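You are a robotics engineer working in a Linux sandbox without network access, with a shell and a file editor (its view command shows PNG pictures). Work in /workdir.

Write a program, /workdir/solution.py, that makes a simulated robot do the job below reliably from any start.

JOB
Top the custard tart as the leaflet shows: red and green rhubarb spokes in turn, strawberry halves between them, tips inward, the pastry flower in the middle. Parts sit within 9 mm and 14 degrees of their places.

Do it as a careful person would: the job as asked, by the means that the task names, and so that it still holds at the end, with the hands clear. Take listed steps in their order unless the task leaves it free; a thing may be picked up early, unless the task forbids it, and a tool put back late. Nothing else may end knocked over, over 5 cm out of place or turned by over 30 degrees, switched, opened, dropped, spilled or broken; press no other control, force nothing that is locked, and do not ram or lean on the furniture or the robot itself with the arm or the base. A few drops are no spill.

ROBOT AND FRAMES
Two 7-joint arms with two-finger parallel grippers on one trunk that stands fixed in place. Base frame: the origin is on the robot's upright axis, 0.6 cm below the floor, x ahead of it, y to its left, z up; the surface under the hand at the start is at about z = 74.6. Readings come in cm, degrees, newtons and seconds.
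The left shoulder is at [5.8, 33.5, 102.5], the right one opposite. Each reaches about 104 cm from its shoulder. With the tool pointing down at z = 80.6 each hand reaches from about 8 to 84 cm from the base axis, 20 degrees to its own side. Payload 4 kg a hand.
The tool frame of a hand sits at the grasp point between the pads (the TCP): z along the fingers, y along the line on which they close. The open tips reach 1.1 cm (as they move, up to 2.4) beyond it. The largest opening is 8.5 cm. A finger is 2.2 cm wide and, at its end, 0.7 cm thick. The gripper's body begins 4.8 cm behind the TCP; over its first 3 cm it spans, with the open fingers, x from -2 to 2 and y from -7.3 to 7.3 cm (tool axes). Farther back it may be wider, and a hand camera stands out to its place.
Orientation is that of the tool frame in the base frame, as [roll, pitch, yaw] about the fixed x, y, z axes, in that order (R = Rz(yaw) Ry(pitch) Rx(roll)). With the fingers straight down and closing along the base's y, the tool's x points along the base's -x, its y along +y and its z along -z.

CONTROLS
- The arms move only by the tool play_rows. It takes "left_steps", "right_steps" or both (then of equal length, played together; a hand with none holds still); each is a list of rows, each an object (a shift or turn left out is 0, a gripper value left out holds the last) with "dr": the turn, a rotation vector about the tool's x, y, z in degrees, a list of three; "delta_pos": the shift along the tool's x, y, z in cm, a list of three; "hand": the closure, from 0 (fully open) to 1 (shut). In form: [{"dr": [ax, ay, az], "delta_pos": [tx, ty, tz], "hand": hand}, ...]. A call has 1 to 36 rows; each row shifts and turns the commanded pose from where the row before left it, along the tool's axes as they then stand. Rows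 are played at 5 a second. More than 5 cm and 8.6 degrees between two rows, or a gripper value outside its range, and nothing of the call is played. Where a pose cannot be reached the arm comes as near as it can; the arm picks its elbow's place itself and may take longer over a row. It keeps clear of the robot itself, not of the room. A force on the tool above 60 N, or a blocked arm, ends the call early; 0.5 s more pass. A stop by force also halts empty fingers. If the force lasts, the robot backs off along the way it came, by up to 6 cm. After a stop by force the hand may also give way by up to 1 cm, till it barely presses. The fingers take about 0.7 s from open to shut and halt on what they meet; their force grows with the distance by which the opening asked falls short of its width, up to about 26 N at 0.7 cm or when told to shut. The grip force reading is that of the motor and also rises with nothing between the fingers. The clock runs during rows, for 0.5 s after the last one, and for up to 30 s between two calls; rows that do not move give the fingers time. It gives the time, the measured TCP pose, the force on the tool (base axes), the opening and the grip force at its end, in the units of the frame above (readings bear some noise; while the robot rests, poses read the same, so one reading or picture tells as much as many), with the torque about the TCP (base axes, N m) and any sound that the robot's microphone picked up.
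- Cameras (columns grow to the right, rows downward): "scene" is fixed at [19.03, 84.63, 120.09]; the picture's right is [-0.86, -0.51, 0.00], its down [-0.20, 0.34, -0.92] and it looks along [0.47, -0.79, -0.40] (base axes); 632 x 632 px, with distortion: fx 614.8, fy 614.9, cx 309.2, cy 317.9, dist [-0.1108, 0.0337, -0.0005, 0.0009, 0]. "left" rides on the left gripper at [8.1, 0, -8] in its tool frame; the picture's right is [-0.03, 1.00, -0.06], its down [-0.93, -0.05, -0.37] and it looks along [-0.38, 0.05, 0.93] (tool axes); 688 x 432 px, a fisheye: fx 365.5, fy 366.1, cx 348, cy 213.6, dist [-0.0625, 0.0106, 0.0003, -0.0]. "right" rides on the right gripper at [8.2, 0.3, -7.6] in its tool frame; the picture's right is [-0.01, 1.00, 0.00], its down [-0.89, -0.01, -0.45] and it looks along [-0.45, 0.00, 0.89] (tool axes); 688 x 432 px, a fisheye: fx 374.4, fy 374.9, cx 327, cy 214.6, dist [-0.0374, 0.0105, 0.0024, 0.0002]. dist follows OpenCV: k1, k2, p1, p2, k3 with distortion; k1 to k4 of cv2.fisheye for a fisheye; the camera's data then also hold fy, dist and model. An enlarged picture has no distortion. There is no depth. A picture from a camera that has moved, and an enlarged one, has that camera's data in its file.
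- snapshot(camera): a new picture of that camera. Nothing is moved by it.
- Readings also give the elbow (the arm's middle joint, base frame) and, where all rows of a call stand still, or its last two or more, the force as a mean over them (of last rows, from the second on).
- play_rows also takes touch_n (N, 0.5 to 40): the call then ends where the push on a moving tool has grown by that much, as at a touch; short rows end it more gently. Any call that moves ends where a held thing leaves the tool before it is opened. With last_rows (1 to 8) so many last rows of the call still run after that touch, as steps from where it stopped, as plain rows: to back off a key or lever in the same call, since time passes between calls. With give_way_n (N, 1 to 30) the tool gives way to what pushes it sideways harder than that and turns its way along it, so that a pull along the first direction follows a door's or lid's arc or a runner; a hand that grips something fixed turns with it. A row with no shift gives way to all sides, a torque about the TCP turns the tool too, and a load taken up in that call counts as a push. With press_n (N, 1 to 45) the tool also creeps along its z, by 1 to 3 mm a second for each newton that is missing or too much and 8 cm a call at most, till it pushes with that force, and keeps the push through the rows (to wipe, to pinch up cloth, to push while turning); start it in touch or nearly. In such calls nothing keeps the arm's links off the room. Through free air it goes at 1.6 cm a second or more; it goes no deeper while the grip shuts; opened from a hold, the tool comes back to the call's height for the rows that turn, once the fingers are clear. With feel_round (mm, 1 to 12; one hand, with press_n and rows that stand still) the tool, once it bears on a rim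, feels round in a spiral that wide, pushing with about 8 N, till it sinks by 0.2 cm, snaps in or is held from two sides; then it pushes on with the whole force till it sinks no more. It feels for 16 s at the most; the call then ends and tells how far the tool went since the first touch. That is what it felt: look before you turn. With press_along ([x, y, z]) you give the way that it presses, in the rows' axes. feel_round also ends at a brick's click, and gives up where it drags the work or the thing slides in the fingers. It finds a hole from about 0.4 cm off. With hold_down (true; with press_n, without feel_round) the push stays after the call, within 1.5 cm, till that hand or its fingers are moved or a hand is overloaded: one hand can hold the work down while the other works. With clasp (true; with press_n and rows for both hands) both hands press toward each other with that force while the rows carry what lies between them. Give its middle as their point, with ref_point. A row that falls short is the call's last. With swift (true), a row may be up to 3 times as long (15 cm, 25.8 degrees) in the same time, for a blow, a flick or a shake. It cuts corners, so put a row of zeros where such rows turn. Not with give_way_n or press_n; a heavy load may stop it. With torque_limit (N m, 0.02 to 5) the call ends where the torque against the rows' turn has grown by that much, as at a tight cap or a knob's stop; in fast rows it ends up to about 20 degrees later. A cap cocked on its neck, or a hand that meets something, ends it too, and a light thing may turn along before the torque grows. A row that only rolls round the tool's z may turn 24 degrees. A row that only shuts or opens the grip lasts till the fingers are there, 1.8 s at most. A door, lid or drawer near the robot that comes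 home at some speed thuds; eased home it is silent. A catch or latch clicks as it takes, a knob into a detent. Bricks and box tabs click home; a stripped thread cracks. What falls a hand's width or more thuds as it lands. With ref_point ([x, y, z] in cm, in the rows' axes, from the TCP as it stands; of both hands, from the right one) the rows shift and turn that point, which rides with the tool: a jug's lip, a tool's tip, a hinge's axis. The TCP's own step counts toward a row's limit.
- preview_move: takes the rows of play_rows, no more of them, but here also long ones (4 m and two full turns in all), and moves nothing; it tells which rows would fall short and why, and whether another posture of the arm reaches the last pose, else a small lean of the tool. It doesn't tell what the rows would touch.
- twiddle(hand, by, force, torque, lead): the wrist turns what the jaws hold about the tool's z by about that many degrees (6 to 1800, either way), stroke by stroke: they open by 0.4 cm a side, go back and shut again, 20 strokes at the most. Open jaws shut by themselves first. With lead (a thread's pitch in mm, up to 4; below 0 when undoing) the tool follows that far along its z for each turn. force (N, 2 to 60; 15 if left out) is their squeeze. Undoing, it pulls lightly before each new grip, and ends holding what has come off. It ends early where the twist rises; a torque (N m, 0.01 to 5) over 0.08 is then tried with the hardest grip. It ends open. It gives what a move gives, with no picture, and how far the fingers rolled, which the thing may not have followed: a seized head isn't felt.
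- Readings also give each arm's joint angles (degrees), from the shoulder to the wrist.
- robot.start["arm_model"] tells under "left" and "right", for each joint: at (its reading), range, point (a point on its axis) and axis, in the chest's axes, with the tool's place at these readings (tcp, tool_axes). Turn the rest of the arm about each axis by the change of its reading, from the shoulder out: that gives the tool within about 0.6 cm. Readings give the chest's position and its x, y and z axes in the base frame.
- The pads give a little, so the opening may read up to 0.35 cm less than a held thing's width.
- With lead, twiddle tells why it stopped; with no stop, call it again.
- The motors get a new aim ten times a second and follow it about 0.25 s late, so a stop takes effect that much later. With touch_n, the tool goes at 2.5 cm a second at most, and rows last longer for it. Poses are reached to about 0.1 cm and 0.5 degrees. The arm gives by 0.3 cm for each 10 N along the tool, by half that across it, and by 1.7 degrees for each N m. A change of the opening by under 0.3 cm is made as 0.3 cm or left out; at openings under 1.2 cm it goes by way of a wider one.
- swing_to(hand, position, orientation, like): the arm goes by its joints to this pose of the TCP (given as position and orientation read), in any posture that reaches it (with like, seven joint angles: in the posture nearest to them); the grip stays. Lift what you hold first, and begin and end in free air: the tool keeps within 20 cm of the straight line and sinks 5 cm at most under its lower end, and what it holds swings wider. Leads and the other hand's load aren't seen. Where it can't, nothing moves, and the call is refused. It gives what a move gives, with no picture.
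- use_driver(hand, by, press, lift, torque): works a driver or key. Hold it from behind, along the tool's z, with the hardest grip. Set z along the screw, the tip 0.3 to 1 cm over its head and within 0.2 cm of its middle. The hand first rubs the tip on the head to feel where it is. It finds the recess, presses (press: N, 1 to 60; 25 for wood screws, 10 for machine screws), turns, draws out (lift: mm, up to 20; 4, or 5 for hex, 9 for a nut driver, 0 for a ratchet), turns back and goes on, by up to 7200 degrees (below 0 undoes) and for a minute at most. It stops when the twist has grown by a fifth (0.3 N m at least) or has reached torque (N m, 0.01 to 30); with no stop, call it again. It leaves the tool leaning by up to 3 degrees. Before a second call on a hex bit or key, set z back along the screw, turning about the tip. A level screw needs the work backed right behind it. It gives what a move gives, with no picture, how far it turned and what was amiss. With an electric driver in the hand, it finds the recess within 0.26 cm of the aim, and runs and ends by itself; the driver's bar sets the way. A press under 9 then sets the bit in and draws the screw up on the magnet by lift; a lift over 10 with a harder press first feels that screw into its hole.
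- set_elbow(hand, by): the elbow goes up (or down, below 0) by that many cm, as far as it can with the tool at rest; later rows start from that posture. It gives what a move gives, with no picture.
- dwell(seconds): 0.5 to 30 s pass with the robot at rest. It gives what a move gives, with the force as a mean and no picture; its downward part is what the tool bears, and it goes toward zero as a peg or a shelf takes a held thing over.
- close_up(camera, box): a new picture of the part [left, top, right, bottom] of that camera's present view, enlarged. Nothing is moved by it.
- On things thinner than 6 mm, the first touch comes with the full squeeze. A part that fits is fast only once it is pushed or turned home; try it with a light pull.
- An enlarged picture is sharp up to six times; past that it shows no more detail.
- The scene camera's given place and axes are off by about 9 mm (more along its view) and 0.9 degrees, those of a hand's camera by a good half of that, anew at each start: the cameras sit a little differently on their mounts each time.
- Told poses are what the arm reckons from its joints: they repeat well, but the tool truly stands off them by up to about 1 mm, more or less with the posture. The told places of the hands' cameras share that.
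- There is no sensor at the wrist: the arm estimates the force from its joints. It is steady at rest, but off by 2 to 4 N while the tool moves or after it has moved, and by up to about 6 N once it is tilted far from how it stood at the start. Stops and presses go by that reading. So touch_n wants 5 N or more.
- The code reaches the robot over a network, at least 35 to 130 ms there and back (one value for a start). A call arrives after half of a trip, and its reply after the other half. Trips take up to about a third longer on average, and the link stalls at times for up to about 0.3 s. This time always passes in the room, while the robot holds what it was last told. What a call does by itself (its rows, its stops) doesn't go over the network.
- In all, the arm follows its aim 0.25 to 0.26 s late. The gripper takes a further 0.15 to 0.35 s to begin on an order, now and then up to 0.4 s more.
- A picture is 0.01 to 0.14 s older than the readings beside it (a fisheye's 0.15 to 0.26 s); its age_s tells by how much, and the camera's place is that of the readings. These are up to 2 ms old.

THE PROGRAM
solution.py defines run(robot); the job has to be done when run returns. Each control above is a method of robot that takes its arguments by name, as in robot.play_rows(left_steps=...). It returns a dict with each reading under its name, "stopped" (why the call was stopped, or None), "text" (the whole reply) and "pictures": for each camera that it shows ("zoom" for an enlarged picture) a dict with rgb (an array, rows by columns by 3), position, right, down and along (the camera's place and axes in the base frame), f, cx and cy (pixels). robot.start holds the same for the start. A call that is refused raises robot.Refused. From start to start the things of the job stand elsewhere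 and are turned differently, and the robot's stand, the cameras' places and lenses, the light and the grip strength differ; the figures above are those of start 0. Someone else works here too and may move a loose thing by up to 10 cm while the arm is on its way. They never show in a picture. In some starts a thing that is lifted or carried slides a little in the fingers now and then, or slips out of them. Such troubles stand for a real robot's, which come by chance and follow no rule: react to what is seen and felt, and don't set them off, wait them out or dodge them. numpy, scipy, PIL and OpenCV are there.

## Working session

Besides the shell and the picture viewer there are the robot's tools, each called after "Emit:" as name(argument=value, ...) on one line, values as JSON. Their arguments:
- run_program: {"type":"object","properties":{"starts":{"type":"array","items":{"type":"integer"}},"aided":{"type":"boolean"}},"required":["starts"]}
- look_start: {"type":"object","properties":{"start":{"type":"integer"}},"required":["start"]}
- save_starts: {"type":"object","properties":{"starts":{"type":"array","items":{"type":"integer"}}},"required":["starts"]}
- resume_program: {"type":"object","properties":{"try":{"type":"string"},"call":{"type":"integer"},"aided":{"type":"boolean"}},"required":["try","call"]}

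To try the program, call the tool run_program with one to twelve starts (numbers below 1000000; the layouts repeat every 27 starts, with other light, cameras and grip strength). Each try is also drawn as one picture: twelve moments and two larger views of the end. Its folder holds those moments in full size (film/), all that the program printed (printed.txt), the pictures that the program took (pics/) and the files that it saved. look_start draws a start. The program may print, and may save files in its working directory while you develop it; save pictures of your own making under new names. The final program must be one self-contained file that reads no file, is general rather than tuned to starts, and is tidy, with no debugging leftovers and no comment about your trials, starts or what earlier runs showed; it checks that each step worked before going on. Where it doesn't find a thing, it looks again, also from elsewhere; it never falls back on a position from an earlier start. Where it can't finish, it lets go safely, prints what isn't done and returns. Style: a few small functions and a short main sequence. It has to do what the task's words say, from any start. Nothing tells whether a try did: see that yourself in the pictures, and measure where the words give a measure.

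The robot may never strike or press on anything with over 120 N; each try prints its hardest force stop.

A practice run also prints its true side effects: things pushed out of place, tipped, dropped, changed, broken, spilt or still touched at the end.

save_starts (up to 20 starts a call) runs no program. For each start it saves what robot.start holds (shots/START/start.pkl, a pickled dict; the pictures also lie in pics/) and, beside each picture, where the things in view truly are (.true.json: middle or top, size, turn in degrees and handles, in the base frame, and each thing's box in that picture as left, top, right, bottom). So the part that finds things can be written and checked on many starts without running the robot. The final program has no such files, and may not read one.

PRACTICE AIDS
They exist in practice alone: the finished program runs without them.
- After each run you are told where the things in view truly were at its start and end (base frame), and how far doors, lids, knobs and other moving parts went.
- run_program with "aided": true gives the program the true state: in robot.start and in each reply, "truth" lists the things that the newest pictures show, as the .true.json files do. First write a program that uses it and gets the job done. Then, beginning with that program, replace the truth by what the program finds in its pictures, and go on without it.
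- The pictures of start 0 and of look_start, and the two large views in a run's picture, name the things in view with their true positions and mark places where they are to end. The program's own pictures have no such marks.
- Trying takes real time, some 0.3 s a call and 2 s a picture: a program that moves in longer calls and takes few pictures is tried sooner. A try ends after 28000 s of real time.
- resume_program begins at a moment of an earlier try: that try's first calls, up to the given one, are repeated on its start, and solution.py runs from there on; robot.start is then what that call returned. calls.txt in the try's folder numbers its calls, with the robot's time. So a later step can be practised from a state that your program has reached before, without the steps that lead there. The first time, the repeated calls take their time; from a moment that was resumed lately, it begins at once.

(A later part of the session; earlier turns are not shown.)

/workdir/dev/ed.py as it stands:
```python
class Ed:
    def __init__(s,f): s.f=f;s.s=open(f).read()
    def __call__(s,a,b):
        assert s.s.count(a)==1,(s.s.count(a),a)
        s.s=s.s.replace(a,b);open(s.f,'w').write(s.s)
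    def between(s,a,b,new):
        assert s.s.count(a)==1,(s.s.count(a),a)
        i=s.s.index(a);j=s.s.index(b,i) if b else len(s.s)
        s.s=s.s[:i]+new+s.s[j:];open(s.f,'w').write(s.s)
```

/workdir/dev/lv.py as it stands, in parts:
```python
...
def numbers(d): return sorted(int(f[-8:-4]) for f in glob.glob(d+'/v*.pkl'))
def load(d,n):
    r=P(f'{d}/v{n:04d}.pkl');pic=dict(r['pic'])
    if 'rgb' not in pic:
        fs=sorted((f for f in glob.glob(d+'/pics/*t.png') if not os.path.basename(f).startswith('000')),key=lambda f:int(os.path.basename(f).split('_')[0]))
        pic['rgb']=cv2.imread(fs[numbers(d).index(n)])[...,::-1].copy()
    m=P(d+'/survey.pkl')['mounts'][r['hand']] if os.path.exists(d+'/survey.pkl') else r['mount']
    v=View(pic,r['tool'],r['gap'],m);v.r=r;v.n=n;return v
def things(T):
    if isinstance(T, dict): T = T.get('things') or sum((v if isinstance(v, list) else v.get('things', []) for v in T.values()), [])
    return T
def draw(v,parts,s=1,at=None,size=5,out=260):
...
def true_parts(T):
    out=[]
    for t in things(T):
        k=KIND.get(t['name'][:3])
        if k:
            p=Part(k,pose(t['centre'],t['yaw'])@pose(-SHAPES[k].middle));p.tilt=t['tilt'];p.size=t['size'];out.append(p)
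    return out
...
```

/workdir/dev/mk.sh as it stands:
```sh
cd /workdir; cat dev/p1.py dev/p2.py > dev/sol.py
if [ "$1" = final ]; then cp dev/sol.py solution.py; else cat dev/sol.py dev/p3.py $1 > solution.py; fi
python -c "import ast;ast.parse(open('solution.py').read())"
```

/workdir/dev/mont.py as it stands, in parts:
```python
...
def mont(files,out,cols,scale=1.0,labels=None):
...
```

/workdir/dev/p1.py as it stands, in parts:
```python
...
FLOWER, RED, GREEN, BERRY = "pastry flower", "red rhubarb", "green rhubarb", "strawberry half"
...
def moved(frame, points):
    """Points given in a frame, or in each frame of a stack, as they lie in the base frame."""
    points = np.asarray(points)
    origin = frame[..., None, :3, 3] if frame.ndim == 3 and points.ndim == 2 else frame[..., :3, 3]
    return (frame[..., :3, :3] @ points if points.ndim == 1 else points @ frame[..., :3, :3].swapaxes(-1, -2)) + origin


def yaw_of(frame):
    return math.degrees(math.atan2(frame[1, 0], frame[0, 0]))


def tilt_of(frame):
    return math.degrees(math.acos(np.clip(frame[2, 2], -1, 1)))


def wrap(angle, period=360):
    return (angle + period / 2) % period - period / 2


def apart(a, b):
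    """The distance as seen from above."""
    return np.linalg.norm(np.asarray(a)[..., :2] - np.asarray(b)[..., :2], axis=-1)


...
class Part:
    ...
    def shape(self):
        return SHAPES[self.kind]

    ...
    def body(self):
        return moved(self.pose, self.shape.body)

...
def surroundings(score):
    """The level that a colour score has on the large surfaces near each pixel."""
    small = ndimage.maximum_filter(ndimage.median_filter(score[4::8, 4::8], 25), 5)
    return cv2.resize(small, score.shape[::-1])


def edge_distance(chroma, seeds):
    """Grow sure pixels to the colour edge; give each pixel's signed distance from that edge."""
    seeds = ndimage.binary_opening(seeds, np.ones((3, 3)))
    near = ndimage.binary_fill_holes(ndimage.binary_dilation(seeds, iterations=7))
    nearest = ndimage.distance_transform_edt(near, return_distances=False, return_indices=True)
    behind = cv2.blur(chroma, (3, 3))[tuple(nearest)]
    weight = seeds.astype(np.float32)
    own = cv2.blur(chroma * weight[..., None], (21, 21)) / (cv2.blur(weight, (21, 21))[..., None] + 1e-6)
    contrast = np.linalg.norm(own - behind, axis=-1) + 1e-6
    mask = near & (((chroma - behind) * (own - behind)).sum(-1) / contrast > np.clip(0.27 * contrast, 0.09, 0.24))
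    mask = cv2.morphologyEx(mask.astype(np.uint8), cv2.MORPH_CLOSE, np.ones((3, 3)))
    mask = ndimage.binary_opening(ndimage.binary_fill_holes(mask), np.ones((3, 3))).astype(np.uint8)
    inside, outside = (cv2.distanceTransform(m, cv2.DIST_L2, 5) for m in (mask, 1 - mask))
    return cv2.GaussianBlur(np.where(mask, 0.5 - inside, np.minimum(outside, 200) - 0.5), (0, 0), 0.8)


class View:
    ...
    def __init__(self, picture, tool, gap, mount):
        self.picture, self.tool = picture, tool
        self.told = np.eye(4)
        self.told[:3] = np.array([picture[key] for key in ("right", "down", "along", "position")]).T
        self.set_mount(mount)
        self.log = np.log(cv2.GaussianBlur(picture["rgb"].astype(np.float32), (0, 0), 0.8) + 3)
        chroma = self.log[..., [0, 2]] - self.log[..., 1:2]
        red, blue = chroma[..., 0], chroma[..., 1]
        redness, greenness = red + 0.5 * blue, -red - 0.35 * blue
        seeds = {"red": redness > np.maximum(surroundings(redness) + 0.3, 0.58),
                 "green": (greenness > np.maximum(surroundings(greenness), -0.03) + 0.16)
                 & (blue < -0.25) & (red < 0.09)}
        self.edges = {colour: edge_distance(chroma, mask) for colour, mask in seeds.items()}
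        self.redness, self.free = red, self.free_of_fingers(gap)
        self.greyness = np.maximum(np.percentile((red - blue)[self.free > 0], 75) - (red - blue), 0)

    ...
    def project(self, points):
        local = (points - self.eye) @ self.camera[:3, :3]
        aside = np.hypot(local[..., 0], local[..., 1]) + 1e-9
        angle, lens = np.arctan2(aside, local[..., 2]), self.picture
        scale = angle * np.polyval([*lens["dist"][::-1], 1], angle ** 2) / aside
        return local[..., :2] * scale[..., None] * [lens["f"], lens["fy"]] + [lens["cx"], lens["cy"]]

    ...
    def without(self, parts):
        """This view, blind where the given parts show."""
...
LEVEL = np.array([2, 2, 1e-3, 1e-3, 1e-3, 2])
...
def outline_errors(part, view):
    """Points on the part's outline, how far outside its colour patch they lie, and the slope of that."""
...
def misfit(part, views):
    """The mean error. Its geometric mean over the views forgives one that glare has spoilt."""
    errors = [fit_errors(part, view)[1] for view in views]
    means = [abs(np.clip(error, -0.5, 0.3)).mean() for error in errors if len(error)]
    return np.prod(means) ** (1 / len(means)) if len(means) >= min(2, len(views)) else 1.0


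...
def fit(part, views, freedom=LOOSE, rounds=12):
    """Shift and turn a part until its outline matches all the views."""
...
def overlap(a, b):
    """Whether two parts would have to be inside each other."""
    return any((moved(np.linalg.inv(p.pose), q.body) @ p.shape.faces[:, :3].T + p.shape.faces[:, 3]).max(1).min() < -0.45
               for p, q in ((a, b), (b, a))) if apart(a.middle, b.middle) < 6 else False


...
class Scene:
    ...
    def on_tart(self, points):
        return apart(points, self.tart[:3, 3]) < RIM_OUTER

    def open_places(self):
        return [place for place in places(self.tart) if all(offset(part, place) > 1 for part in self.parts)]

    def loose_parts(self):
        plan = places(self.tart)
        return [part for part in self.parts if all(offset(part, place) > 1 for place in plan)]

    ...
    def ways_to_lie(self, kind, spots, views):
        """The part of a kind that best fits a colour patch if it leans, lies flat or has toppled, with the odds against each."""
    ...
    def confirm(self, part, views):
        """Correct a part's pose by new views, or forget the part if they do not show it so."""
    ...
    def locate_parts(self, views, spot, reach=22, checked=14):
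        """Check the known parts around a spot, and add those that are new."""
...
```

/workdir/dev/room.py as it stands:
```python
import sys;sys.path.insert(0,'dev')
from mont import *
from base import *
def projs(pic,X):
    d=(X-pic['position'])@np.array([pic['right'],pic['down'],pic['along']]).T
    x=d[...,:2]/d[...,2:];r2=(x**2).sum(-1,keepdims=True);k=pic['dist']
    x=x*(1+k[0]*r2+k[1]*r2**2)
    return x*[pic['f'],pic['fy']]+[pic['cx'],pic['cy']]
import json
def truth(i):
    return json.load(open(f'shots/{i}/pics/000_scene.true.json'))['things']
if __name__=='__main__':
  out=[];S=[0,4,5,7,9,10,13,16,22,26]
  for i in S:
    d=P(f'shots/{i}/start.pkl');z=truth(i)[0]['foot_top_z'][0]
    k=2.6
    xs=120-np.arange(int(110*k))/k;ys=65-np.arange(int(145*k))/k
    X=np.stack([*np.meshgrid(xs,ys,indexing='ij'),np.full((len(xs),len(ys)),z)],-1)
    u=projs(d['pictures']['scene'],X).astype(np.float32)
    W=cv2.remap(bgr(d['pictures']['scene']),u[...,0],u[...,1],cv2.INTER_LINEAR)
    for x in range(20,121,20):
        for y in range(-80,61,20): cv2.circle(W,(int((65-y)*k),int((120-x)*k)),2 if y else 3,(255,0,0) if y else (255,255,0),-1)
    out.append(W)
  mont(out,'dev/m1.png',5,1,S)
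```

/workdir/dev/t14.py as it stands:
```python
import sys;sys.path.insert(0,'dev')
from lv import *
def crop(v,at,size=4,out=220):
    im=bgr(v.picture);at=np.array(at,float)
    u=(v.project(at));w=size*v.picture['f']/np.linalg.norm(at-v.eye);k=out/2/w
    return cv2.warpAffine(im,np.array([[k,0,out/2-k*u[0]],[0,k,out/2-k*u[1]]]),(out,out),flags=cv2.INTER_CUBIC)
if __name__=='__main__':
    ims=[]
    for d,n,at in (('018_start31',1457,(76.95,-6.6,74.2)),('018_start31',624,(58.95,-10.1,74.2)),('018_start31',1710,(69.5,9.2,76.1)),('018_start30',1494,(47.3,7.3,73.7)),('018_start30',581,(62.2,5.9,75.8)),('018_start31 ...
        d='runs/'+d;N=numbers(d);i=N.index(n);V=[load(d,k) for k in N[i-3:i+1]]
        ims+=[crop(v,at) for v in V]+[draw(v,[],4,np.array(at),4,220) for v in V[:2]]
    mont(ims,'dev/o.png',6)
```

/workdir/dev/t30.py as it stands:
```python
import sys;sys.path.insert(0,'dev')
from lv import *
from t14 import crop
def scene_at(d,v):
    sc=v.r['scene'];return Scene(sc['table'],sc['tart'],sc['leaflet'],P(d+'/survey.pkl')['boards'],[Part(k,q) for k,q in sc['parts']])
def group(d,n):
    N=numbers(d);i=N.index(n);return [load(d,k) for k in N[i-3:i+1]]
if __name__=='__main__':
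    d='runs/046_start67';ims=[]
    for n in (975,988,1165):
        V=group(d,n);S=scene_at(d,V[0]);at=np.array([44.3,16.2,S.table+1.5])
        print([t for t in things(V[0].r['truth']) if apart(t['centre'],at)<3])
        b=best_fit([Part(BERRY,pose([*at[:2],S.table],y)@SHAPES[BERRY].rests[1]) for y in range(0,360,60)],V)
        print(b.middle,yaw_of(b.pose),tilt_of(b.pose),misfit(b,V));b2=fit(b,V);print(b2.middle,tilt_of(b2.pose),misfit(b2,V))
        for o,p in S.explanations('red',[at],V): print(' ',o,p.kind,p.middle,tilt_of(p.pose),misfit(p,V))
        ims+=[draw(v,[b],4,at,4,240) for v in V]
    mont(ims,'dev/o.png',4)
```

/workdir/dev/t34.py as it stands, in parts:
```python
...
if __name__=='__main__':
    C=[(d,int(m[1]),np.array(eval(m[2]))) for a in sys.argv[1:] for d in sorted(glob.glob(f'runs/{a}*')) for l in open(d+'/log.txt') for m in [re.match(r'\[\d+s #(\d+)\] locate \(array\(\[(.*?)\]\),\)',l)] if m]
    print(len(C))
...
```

```bash
cd /workdir && export OMP_NUM_THREADS=1 && python dev/sm.py 040 018 | grep -oE "^[0-9]+_start[0-9]+|[A-Za-z0-9()]*\[slip[^ ]*|[A-Za-z0-9()]*\[post(0\.[5-9]|[1-9])[^ ]*|[A-Za-z0-9()]*\[pre(0\.[5-9]|[1-9])[^ ]*" | tr '\n' ' '; cat > dev/t35.py <<'E'
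from t30 import *
d='runs/046_start77';ims=[]
for n in (1065,1320,1333,2015,2269):
    V=group(d,n);S=scene_at(d,V[0]);S.locate_parts(V,S.tart[:2,3])
    T=[t for v in V for t in things(v.r['truth']) if t['name'][0]=='s' and (t['tilt']>20 if n>1065 else t['tilt']==1) and S.on_tart(np.array(t['centre']))][0];at=np.array(T['centre'])
    S.parts=[p for p in S.parts if apart(p.middle,at)>1.2 or p.kind!=BERRY];W=[v.without(S.parts) for v in V]
    print('\n',n,T)
    for o,p in S.ways_to_lie(BERRY,[at],W): print(f"  {o:.1f} {p.middle-at} T{tilt_of(p.pose):.0f} y{yaw_of(p.pose):.0f} low{p.body[:,2].min()-S.table-2:.2f} {misfit(p,W):.3f}")
    p=S.ways_to_lie(BERRY,[at],W)[0][1]
    ims+=[draw(v,[p],4,at,3.5,200) for v in W]
mont(ims,'dev/o.png',4)
E
python dev/t35.py
```

```text
018_start29 018_start30 s(7)[slip-sw]!PUT#411 s(7)[post0.8/-5] sc8[pre0.6/2LOST.119]!PICK#884 (7)[post1.2/29LOST.081]!PUT#1136 018_start31 g[pre0.5/-1](12)[slip-pl]!PICK#289 [slip-sw]!PUT#530[lost4p] sc14(9)[slip-sw]!PUT#1418[lost4s] 018_start50 018_start51 s(7)[slip-pl]!PICK#455 [slip-pl] Rsc22[slip-pl]!PICK#1954 Rsc18[slip-pl]!PICK#2054 Rsc17[slip-pl]!PICK#2091 018_start53 040_start27 p[pre7.3/-25LOST.284]!PICK#62 p(9)[slip-pl] 040_start31 r[pre1.4/-3LOST.219]!PICK#166 s[pre0.8/-1]!PICK#999[lost4s] sc9[slip-sw]!PUT#1268 040_start34 p(10)[slip-pl] g[pre6.5/34LOST.239]!PICK#393 s(8)[slip-pl]!PICK#621 040_start38 s[pre0.6/3] 040_start44 p(8)[slip-pl] s[pre0.8/-1]!PICK#647 040_start52 s[pre0.6/-1] s[pre0.6/-2] s[pre0.6/0] pc8(8)[post2.7/18LOST.235]!PUT#860 RsT90c13[pre0.5/-28LOST.094]!PICK#1132 
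 1065 {'name': 'strawberry half', 'centre': [63.4, 8.4, 76.2], 'size': [3.2, 2.8, 1.5], 'yaw': -114.0, 'tilt': 1, 'foot_top_z': [75.5, 77.0]}
  3.4 [-0.52  0.32 -0.13] T54 y-116 low-0.93 0.089
  1.0 [-0.16  0.15 -0.01] T0 y-109 low-0.00 0.133
  1.1 [-0.37  0.33  0.84] T90 y-45 low-0.00 0.151

 1320 {'name': 'strawberry half', 'centre': [62.6, 6.3, 76.7], 'size': [3.2, 2.8, 1.5], 'yaw': -80.0, 'tilt': 25, 'foot_top_z': [75.1, 78.3]}
  3.4 [-0.58  0.8  -0.52] T37 y-85 low-0.96 0.123
  1.0 [-0.83  0.53 -0.51] T0 y-82 low-0.00 0.151
  1.1 [0.09 0.37 0.35] T90 y130 low-0.00 0.145

 1333 {'name': 'strawberry half', 'centre': [62.6, 6.3, 76.7], 'size': [3.2, 2.8, 1.5], 'yaw': -80.0, 'tilt': 25, 'foot_top_z': [75.1, 78.3]}
  1.9 [-0.53  0.46 -0.08] T36 y22 low-0.44 0.120
  1.0 [-0.35  0.45 -0.51] T0 y-158 low0.00 0.123
  1.1 [-0.82  0.03  0.35] T90 y38 low0.00 0.130

 2015 {'name': 'strawberry half', 'centre': [62.8, 7.3, 76.8], 'size': [3.2, 2.8, 1.5], 'yaw': -103.0, 'tilt': 27, 'foot_top_z': [75.3, 78.3]}
  1.6 [-0.34  0.95 -0.02] T52 y77 low-0.35 0.144
  1.0 [-0.26  0.63 -0.61] T0 y173 low-0.00 0.177
  1.1 [-0.56  0.41  0.25] T90 y16 low-0.00 0.096

 2269 {'name': 'strawberry half', 'centre': [63.4, 7.3, 76.8], 'size': [3.2, 2.8, 1.5], 'yaw': -124.0, 'tilt': 38, 'foot_top_z': [74.9, 78.7]}
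  1.6 [-0.17  0.28  0.16] T25 y-121 low0.18 0.078
  1.0 [ 0.03  0.73 -0.61] T0 y-112 low0.00 0.224
  1.1 [0.14 0.01 0.25] T90 y104 low-0.00 0.169
```

View /workdir/dev/o.png

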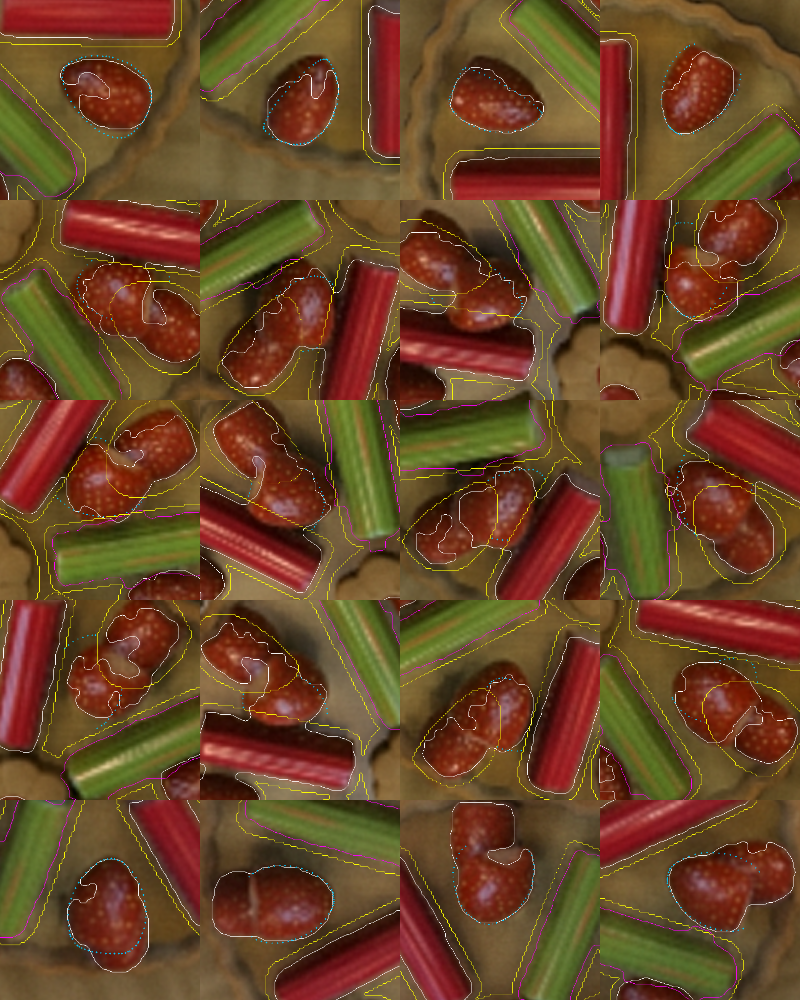

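```bash
cd /workdir && export OMP_NUM_THREADS=1 && cat > dev/t36.py <<'E'
from t30 import *
ims=[]
for d,n,k,at in (('046_start77',1065,2,(63.4,8.4,76.2)),('046_start77',1333,2,(63,7,76.5)),('046_start76',778,3,None),('046_start76',914,3,None),('046_start56',1181,1,None)):
    d='runs/'+d;v=group(d,n if n in numbers(d) else n-1)[k];at=np.array(at) if at else moved(v.r['move']['result'],[0,0,.7])
    ch=v.log[...,[0,2]]-v.log[...,1:2];red,blue=ch[...,0],ch[...,1];rn=red+.5*blue;su=surroundings(rn);u=v.project(at).astype(int)
    print(d,n,'surr',su[u[1],u[0]],'rgb',v.picture['rgb'][u[1],u[0]],'red',red[u[1],u[0]],'blue',blue[u[1],u[0]])
    ims.append(draw(v,[],4,at,3.5,200))
    for m in (rn,red/1.5,(blue+1)/1.2,(rn>np.maximum(su+.3,.58))*1.):
        w=copy.copy(v);w.picture=dict(v.picture,rgb=cv2.applyColorMap((np.clip(m,0,1)*255).astype(np.uint8),cv2.COLORMAP_TURBO)[...,::-1]);ims.append(crop(w,at,3.5,200))
mont(ims,'dev/o.png',5)
E
python dev/t36.py
```

```text
runs/046_start77 1065 surr -0.04183135 rgb [113  45  24] red 0.94718146 blue -0.591218
runs/046_start77 1333 surr -0.0610525 rgb [94 31 12] red 1.0779314 blue -0.8485491
runs/046_start76 778 surr 0.0786448 rgb [171  80  40] red 0.8160939 blue -0.64630914
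runs/046_start76 914 surr -0.029018842 rgb [91 33 14] red 0.94682765 blue -0.7200885
runs/046_start56 1181 surr 0.14489229 rgb [149  62  46] red 0.8204465 blue -0.26722002
```

View /workdir/dev/o.png

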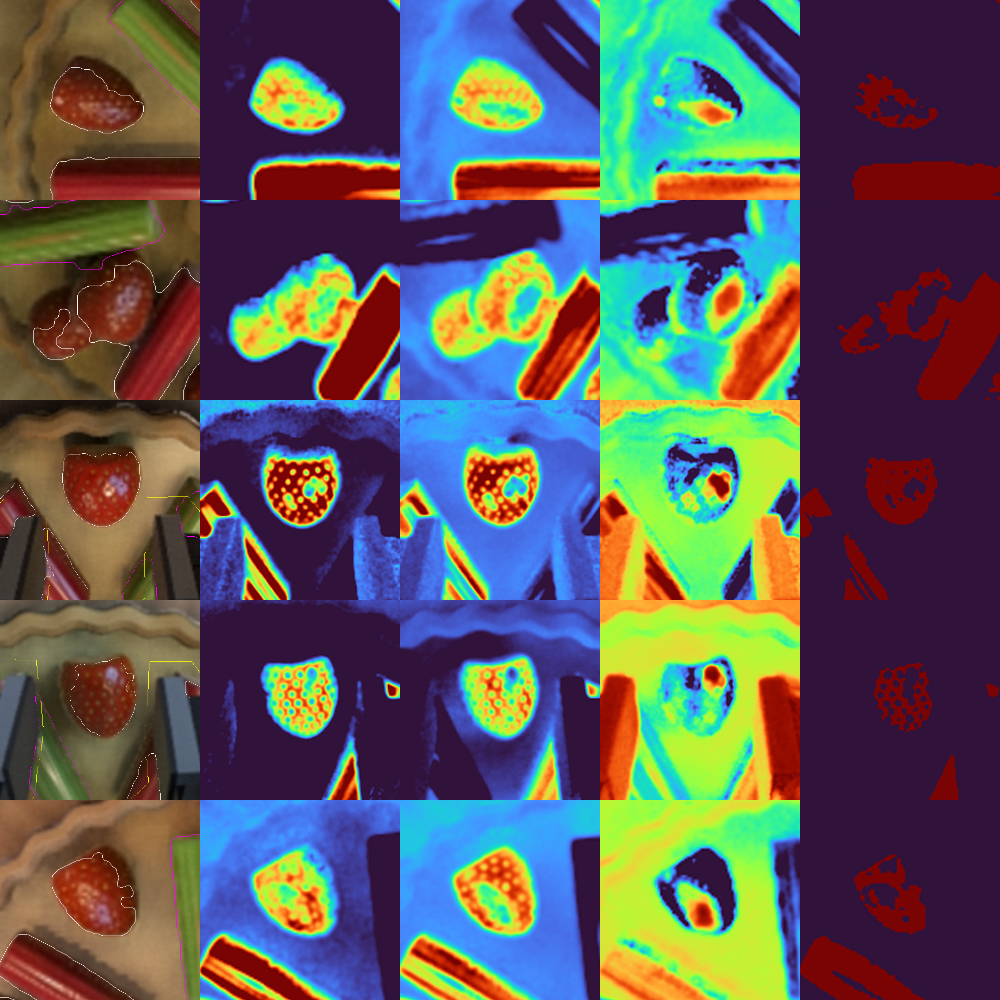

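```bash
cd /workdir && export OMP_NUM_THREADS=1 && cat > dev/t37.py <<'E'
# mask variants: single-view misfit / yaw error of flat red parts, by true poses
from t30 import *
from multiprocessing import Pool
import re
def variants(v):
    ch=v.log[...,[0,2]]-v.log[...,1:2];red,blue=ch[...,0],ch[...,1];rn=red+.5*blue;su=surroundings(rn);sure=rn>np.maximum(su+.3,.58)
    sr=surroundings(red);core=ndimage.binary_opening(sure,np.ones((3,3)))
    yield sure
    for a,b,n in ((.3,.4,12),(.25,.45,12),(.25,.35,12),(.2,.4,25)):
        yield sure|ndimage.binary_dilation(core,iterations=n,mask=(rn>su+a)&(red>sr+b))
def job(d):
    N=numbers(d);L=open(d+'/log.txt').read()
    post=[int(m) for m in re.findall(r'#(\d+)\]  (?:confirm|LOST) 1 str',L)][:12];rim=[int(m) for m in re.findall(r'#(\d+)\]  rim 4',L)]
    i=N.index(rim[-1]) if rim else 3;R=[]
    for n in N[4:6]+N[12:16]+post+N[i-3:i+1]:
        v=load(d,n);TP=true_parts(v.r['truth']);c=[t['centre'] for t in things(v.r['truth']) if t['name'][:3]=='cus'];ch=v.log[...,[0,2]]-v.log[...,1:2]
        E=[edge_distance(ch,s) for s in variants(v)]
        for p in TP:
            if p.kind==GREEN or p.tilt>.5 or apart(p.middle,v.tool[:3,3])>(14 if v.gap>8 else 3): continue
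            w=v.without([q for q in TP if q is not p]);row=[]
            for e in E:
                w.edges=dict(red=e);f=fit(p,[w],LEVEL,8);row.append((misfit(f,[w]),abs(wrap(yaw_of(f.pose)-yaw_of(p.pose)))))
            if row[0][0]<1: R.append((d[5:],n,p.kind[0]+('T' if c and apart(p.middle,c[0])<11 else 'B'),row))
    return R
if __name__=='__main__':
    R=sum(Pool(2).map(job,sorted(glob.glob('runs/04[06]*')+glob.glob('runs/018*'))),[]);pickle.dump(R,open('dev/R37.pkl','wb'))
    for k in('sT','sB','rT','rB'):
        A=np.array([r[3] for r in R if r[2]==k]);print(k,len(A))
        for j in range(A.shape[1]): print('   ',np.percentile(A[:,j,0],[50,90,97,99.5])*100,np.percentile(A[:,j,1],[50,90,97,99.5]).round())
E
time python dev/t37.py
```

```text
multiprocessing.pool.RemoteTraceback: 
"""
Traceback (most recent call last):
  File "/workdir/dev/t37.py", line 19, in job
    if p.kind==GREEN or p.tilt>.5 or apart(p.middle,v.tool[:3,3])>(14 if v.gap>8 else 3): continue
                                                                         ^^^^^
AttributeError: 'View' object has no attribute 'gap'
"""

The above exception was the direct cause of the following exception:

Traceback (most recent call last):
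  File "/workdir/dev/t37.py", line 26, in <module>
    R=sum(Pool(2).map(job,sorted(glob.glob('runs/04[06]*')+glob.glob('runs/018*'))),[]);pickle.dump(R,open('dev/R37.pkl','wb'))
          ~~~~~~~~~~~^^^^^^^^^^^^^^^^^^^^^^^^^^^^^^^^^^^^^^^^^^^^^^^^^^^^^^^^^^^^^^
AttributeError: 'View' object has no attribute 'gap'

real	0m3.085s
user	0m4.204s
sys	0m0.216s
```

```bash
cd /workdir && export OMP_NUM_THREADS=1 && sed -i "s/v.gap>8/v.r['gap']>8/" dev/t37.py && time python dev/t37.py 2>&1 | tail -26
```

```text
sT 627
    [ 3.36  6.7   8.43 15.02] [ 2.  5.  7. 13.]
    [ 3.13  6.17  7.92 10.11] [2. 5. 6. 7.]
    [3.06 6.1  7.74 9.64] [2. 5. 6. 7.]
    [ 3.16  6.43  8.24 11.21] [2. 5. 6. 9.]
    [3.1  6.28 8.24 9.94] [2. 5. 6. 7.]
sB 540
    [2.12 3.63 4.91 7.54] [2. 4. 5. 7.]
    [2.1  3.49 4.51 5.53] [2. 4. 5. 6.]
    [2.09 3.51 4.49 5.54] [2. 4. 5. 6.]
    [2.11 3.45 4.53 5.64] [2. 4. 5. 6.]
    [2.1  3.49 4.51 5.53] [2. 4. 5. 6.]
rT 320
    [ 4.08  6.42  9.32 12.34] [0. 1. 1. 1.]
    [ 3.99  6.32  9.21 12.37] [0. 1. 1. 1.]
    [ 3.98  6.35  9.22 12.36] [0. 1. 1. 1.]
    [ 3.99  6.29  8.94 10.89] [0. 1. 1. 1.]
    [ 3.98  6.4   9.15 12.42] [0. 1. 1. 1.]
rB 116
    [ 3.54  5.26  8.55 11.7 ] [0. 1. 1. 1.]
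    [ 3.52  4.98  7.51 11.39] [0. 1. 1. 1.]
    [ 3.51  5.    7.85 11.64] [0. 1. 1. 1.]
    [ 3.51  4.97  7.27 11.37] [0. 1. 1. 1.]
    [ 3.52  4.98  7.51 11.39] [0. 1. 1. 1.]
real	2m25.887s
user	4m13.044s
sys	0m1.377s
```

```bash
cd /workdir && export OMP_NUM_THREADS=1 && python - <<'E'
import sys;sys.path.insert(0,'dev')
from ed import Ed
e=Ed('dev/p1.py')
e('''def edge_distance(chroma, seeds):''','''def sure_pixels(red, blue):
    """For each colour, the pixels that surely show it; red spreads into the shade next to it."""
    redness, greenness = red + 0.5 * blue, -red - 0.35 * blue
    excess = redness - surroundings(redness)
    bright = ndimage.binary_opening((excess > 0.3) & (redness > 0.58), np.ones((3, 3)))
    shaded = (excess > 0.25) & (red > surroundings(red) + 0.45)
    return {"red": ndimage.binary_dilation(bright, iterations=12, mask=shaded),
            "green": (greenness > np.maximum(surroundings(greenness), -0.03) + 0.16) & (blue < -0.25) & (red < 0.09)}


def edge_distance(chroma, seeds):''')
e.between("        redness, greenness = red + 0.5 * blue, -red - 0.35 * blue\n        seeds","        self.redness, self.free","""        self.edges = {colour: edge_distance(chroma, mask) for colour, mask in sure_pixels(red, blue).items()}
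""")
E
sh dev/mk.sh; cat > dev/t38.py <<'E'
from t30 import *
R=P('dev/R37.pkl');R=sorted([r for r in R if r[2]=='sT'],key=lambda r:-r[3][2][0]);print([(r[0],r[1],round(r[3][2][0],2)) for r in R[:12]])
ims=[]
for d,n in (('046_start76',778),('046_start76',914),('046_start76',984),('046_start55',749),('046_start58',734),('046_start77',495)):
    d='runs/'+d;v=load(d,n);S=scene_at(d,v);p=S.parts[-1];w=v.without(S.parts[:-1]);f=fit(p,[w],LEVEL);print(misfit(f,[w]),len(outline_errors(f,w)[0]),S.confirm(p,[v]));ims.append(draw(w,[f],4,p.middle,3,300))
mont(ims,'dev/o.png',3)
E
python dev/t38.py
```

```text
[('046_start56', 1178, np.float64(0.13)), ('046_start58', 1180, np.float64(0.12)), ('046_start58', 1177, np.float64(0.1)), ('046_start58', 1171, np.float64(0.1)), ('018_start31', 2113, np.float64(0.09)), ('040_start38', 912, np.float64(0.09)), ('040_start52', 1581, np.float64(0.09)), ('046_start58', 1180, np.float64(0.09)), ('046_start58', 1180, np.float64(0.09)), ('046_start80', 1062, np.float64(0.08)), ('046_start58', 1180, np.float64(0.08)), ('046_start67', 1269, np.float64(0.08))]
0.016972086310534207 47 True
0.016747266991902633 49 True
0.024274005621671566 28 True
0.027112226291716016 60 True
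0.0208962840704633 47 True
0.03805013424730223 70 True
```

View /workdir/dev/o.png

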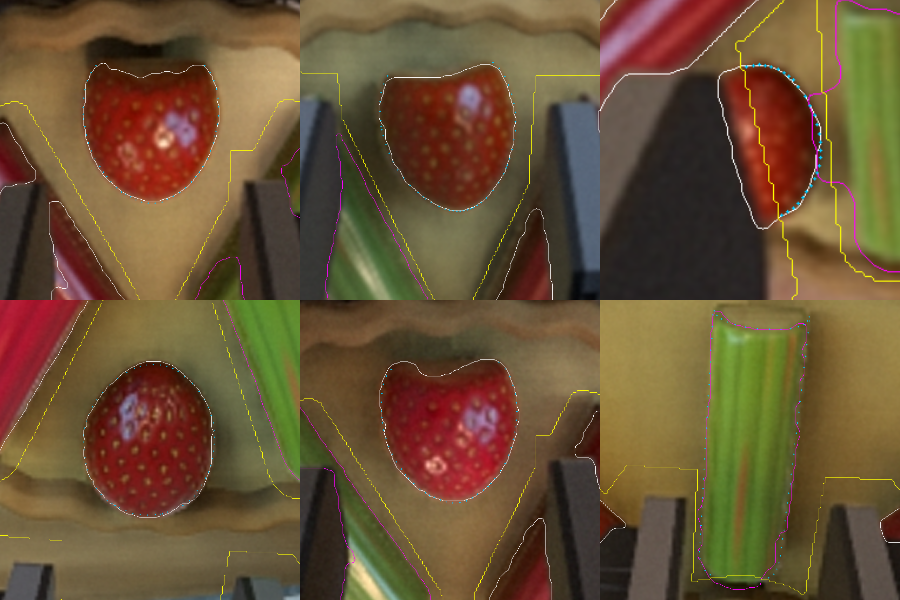

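```bash
cd /workdir && export OMP_NUM_THREADS=1 && cat > dev/t38.py <<'E'
from t30 import *
import re
ims=[]
for d in ('046_start76','046_start55','046_start58','046_start77'):
  d='runs/'+d
  for n in map(int,re.findall(r'#(\d+)\]  LOST 1 str',open(d+'/log.txt').read())[:3]):
    v=load(d,n);S=scene_at(d,v);p=min(S.parts,key=lambda p:apart(p.middle,v.tool[:3,3])+9*(p.kind!=BERRY));w=v.without([q for q in S.parts if q is not p]);f=fit(p,[w],LEVEL);print(d,n,misfit(f,[w]),len(outline_errors(f,w)[0]),S.confirm(p,[v]));ims.append(draw(w,[f],6,p.middle,3,250))
mont(ims,'dev/o.png',4)
E
python dev/t38.py
```

```text
runs/046_start76 842 0.03490156719042576 60 True
runs/046_start76 969 0.0700442964906338 60 True
runs/046_start76 1046 0.02819867679997531 60 True
runs/046_start55 804 0.023454611735209203 48 True
runs/046_start58 795 0.046125061622516575 56 True
runs/046_start77 557 0.01957699430374965 46 True
runs/046_start77 927 0.08712092600044853 48 True
runs/046_start77 945 0.09168182960156623 48 True
```

View /workdir/dev/o.png

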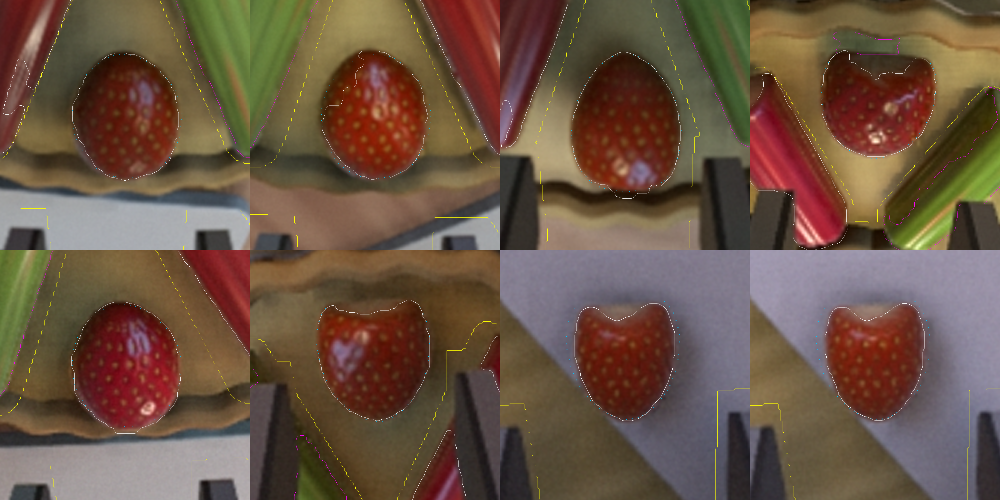

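```bash
cd /workdir && export OMP_NUM_THREADS=1 && python - <<'E'
import sys;sys.path.insert(0,'dev')
from ed import Ed
e=Ed('dev/p1.py')
e.between("def overlap(a, b):","# ---------------------------------------------------------------- finding the tart",'''def overlap(a, b):
    """How deep two parts would have to reach into each other."""
    if apart(a.middle, b.middle) > 6:
        return 0
    return max(-(moved(np.linalg.inv(p.pose), q.body) @ p.shape.faces[:, :3].T + p.shape.faces[:, 3]).max(1).min()
               for p, q in ((a, b), (b, a)))


''')
e("not any(overlap(part, other) for other in self.parts):","all(overlap(part, other) < 0.45 for other in self.parts):")
e=Ed('dev/p2.py')
e.between("    kind = scene.open_places()[0].kind\n","    moves = (best_move",'''    kind, loose = scene.open_places()[0].kind, scene.loose_parts()
    amiss = [part for part in loose if scene.on_tart(part.middle)]
    wanted = [part for part in loose if part.kind == kind and part not in amiss]

    def goals(part):
        return [place for place in scene.open_places() if place.kind == part.kind == kind
                and all(overlap(place, other) < 0.1 for other in amiss if other is not part)]

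    choices = [([part], goals(part)) for part in amiss]
    choices += [(wanted, goals(wanted[0]))] if wanted and goals(wanted[0]) else []
    choices += [([part], []) for part in loose if any(0 < apart(part.middle, other.middle) < 6 for other in wanted)]
''')
E
sh dev/mk.sh; python - <<'E'
s=open('/workdir/dev/t37.py').read()
i=s.index('def variants');j=s.index('def job')
s=s[:i]+'''def variants(v):
    ch=v.log[...,[0,2]]-v.log[...,1:2];red,blue=ch[...,0],ch[...,1];g=-red-.35*blue;su=surroundings(g);sure=sure_pixels(red,blue)['green'];core=ndimage.binary_opening(sure,np.ones((3,3)));sr=surroundings(red)
    yield sure
    for a,b,n in ((.14,.12,12),(.1,.1,12),(.18,.05,12)):
        yield ndimage.binary_dilation(core,iterations=n,mask=(g>su+a)&(red<sr-b)&(blue<-.25))
'''+s[j:]
s=s.replace("p.kind==GREEN or","p.kind!=GREEN or").replace("dict(red=e)","dict(green=e)").replace("1 str","1 gre").replace("('sT','sB','rT','rB')","('gT','gB')").replace("N[4:6]+N[12:16]","N[4:8]").replace('R37','R39')
open('/workdir/dev/t39.py','w').write(s)
E
python dev/t39.py
```

```text
gT 398
    [ 5.    8.76 10.79 13.31] [0. 1. 1. 1.]
    [ 5.34  9.58 11.6  13.92] [0. 1. 1. 1.]
    [ 5.87 10.48 12.8  16.12] [0. 1. 1. 1.]
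    [ 5.16  9.24 11.36 13.12] [0. 1. 1. 2.]
gB 311
    [ 3.55  6.44  9.52 13.93] [0. 1. 1. 1.]
    [ 3.46  6.32  9.61 13.5 ] [0. 1. 1. 1.]
    [ 3.52  6.29  9.52 13.5 ] [0. 1. 1. 1.]
    [ 3.46  6.33  9.54 13.5 ] [0. 1. 1. 1.]
```

```bash
cd /workdir && export OMP_NUM_THREADS=1 && python dev/t34.py 046 040 | grep -vE "s EXTRA . T0$"; python dev/t21.py 2>&1 | tr '\n' ';' | cut -c1-2500; echo; python dev/t8.py 006 | sed -E 's/ [0-9]+(\/[0-9]+)+//g; s/\[ ?[-0-9. ]+\]-?[0-9]+ //g' | cut -c1-160
```

```text
167
046_start77#1065 n17 4s [s1>s56 e0.6 y2] EXTRA p T0
046_start77#1320 n17 2s [s25>s26 e0.2 y-10]
046_start77#1333 n15 4s MISS s25 d6 MISS s1 d8
046_start77#1473 n17 4s [s1>s0 e0.7 y-170] EXTRA p T0 [s23>s0 e0.7 y116]
046_start77#1536 n17 3s [s1>s56 e0.6 y6]
046_start77#1630 n17 3s [s1>s56 e0.5 y5] [r47>r180 e0.1 y-0]
046_start77#1643 n17 4s [s1>s56 e0.5 y9] [r47>r180 e0.1 y-0]
046_start77#2015 n15 3s MISS s27 d3 MISS s1 d1
046_start77#2138 n15 3s MISS s38 d2 MISS s1 d0
046_start77#2151 n15 3s MISS s38 d7 MISS s1 d9
046_start77#2164 n17 1s [s38>s18 e0.4 y-20]
046_start77#2256 n15 3s MISS s38 d7 MISS s1 d9
046_start77#2269 n15 3s MISS s38 d7 MISS s1 d9
046_start77#2296 n17 1s [s1>s0 e0.2 y-138]
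046_start77#2398 n17 4s [s37>s19 e0.4 y4] EXTRA p T0
046_start77#2411 n17 3s [s37>s19 e0.4 y3] [s1>s0 e0.0 y9]
046_start77#2792 n15 2s MISS s37 d3 MISS s1 d0
040_start44#990 n16 2s MISS g0 d17
44#357 EXTRA s T0 0.05;44#399 [s165>168 e0.4,-0.0 y-3 0.11] EXTRA s T0 0.05;44#464 EXTRA s T0 0.04 [s1>0 e0.1,-0.0 y2 0.12];44#502 EXTRA s T0 0.04 [s0>0 e0.1,-0.0 y1 0.03];44#588 [s1>0 e0.1,-0.0 y5 0.13];44#628 [s168>168 e0.2,-0.0 y1 0.09];44#672 [s168>168 e0.2,-0.0 y-0 0.09] [s166>90 e0.7,0.9 y-131 0.10];44#709 [r0>0 e0.0,-0.1 y0 0.04];44#748 [r122>121 e0.1,-0.0 y-0 0.06];44#781 [g176>180 e0.1,-0.1 y0 0.05];47#336 [s168>168 e0.1,0.0 y-4 0.12];47#380 [s168>168 e0.2,0.0 y0 0.07];47#422 [s168>168 e0.1,0.0 y-1 0.08];47#468 [s168>168 e0.2,0.0 y1 0.08] EXTRA s T90 0.13;47#512 [s0>0 e0.1,-0.0 y1 0.03] [s168>90 e0.7,0.9 y172 0.07];47#552 [s168>168 e0.2,0.0 y1 0.07] [s168>90 e0.7,0.9 y167 0.13];47#592 [s0>0 e0.0,-0.0 y1 0.03] [s168>6 e0.6,0.8 y-176 0.07] MISS s168 d17;47#700 [g97>97 e0.0,0.0 y-0 0.04];34#338 [s168>168 e0.1,-0.0 y-0 0.12];34#378 [s168>168 e0.2,-0.0 y-1 0.09];34#415 [s168>168 e0.2,-0.0 y-0 0.07];34#453 [s163>168 e0.2,-0.0 y-0 0.10];34#492 [s0>0 e0.1,-0.1 y2 0.03] MISS s168 d14;34#527 [s0>0 e0.1,-0.1 y2 0.03];34#569 EXTRA s T0 0.03 [s0>0 e0.0,-0.1 y1 0.03];34#647 EXTRA s T0 0.04 [r0>0 e0.0,0.0 y0 0.04];34#698 EXTRA s T0 0.03 [g180>4 e0.2,0.5 y-1 0.10];38#409 [s168>168 e0.1,-0.0 y-3 0.09];38#449 [s25>24 e0.1,-0.2 y5 0.04];38#567 [s25>27 e0.1,-0.0 y4 0.07];38#648 [r119>121 e0.1,-0.1 y-0 0.05];38#685 [r176>180 e0.1,-0.1 y0 0.08];52#352 [s56>50 e0.1,0.0 y-0 0.04];52#593 [r93>16 e0.2,0.3 y-0 0.10];52#630 [r0>0 e0.1,-0.0 y0 0.05];52#665 [g119>121 e0.1,-0.0 y1 0.07];

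1 8+ | 9+sp
10 8+ [rr T12/9 y-1 e0.1 d-2.0] | 9+sp
13 8+ | 9+sp
2 8+ [rr T10/8 y0 e0.1 d-2.2, gg T28/24 y2 e0.1 d-1.6] | 9+s!p
22 8+ [rr T14/10 y-0 e0.2 d-0.9, rr T35/13 y0 e0.1 d-1.3] | 9+sp
23 8+ [gg T9/7 y0 e0.1 d-2.1] | 9+sp [ss T34/28 y2 e0.1 d-0.5]
24 8+ | 9+s!p
26 8+ [rr T35/9 y1 e0.1 d-1.5] | 9+sp [ss T24/19 y-8 e0.2 d-0.9]
3 8+ [rr T13/11 y0 e0.1 d-1.4] | 9+sp [ss T20/15 y1 e0.1 d-1.0]
4 8+ [rr T12/12 y0 e0.1 d-1.1, gg T97/97 y0 e0.1 d-4.5] | 9+sp
7 8+ | 9+sp
9 8+ | 9+sp
```

```bash
cd /workdir && export OMP_NUM_THREADS=1 && python - <<'E'
import sys;sys.path.insert(0,'dev')
from ed import Ed
e=Ed('dev/p1.py')
e('''        """Check the known parts around a spot, and add those that are new."""
''','''        """Check the parts known to lie flat around a spot, and find the others anew."""
        self.parts = [part for part in self.parts if tilt_of(part.pose) < 1 or apart(part.middle, spot) > checked]
''')
E
sh dev/mk.sh; python dev/t34.py 046 040 | grep -vE "s EXTRA . T0$" | grep -v start77; python dev/t8.py 006 | sed -E 's/ [0-9]+(\/[0-9]+)+//g; s/\[ ?[-0-9. ]+\]-?[0-9]+ //g' | cut -c1-160 | tr '\n' ';'; cp dev/sol.py dev/sol_049.py
```

```text
167
040_start44#990 n16 2s MISS g0 d17
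1 8+ | 9+sp;10 8+ [rr T12/9 y-1 e0.1 d-2.0] | 9+sp;13 8+ | 9+sp;2 8+ [rr T10/8 y0 e0.1 d-2.2, gg T28/24 y2 e0.1 d-1.6] | 9+ps!;22 8+ [rr T14/10 y-0 e0.2 d-0.9, rr T35/13 y0 e0.1 d-1.3] | 9+sp;23 8+ [gg T9/7 y0 e0.1 d-2.1] | 9+sp [ss T34/28 y2 e0.1 d-0.5];24 8+ | 9+ps!;26 8+ [rr T35/9 y1 e0.1 d-1.5] | 9+sp [ss T24/19 y-8 e0.2 d-0.9];3 8+ [rr T13/11 y0 e0.1 d-1.4] | 9+sp [ss T20/15 y1 e0.1 d-1.0];4 8+ [rr T12/12 y0 e0.1 d-1.1, gg T97/97 y0 e0.1 d-4.5] | 9+sp;7 8+ | 9+sp;9 8+ | 9+sp;
```

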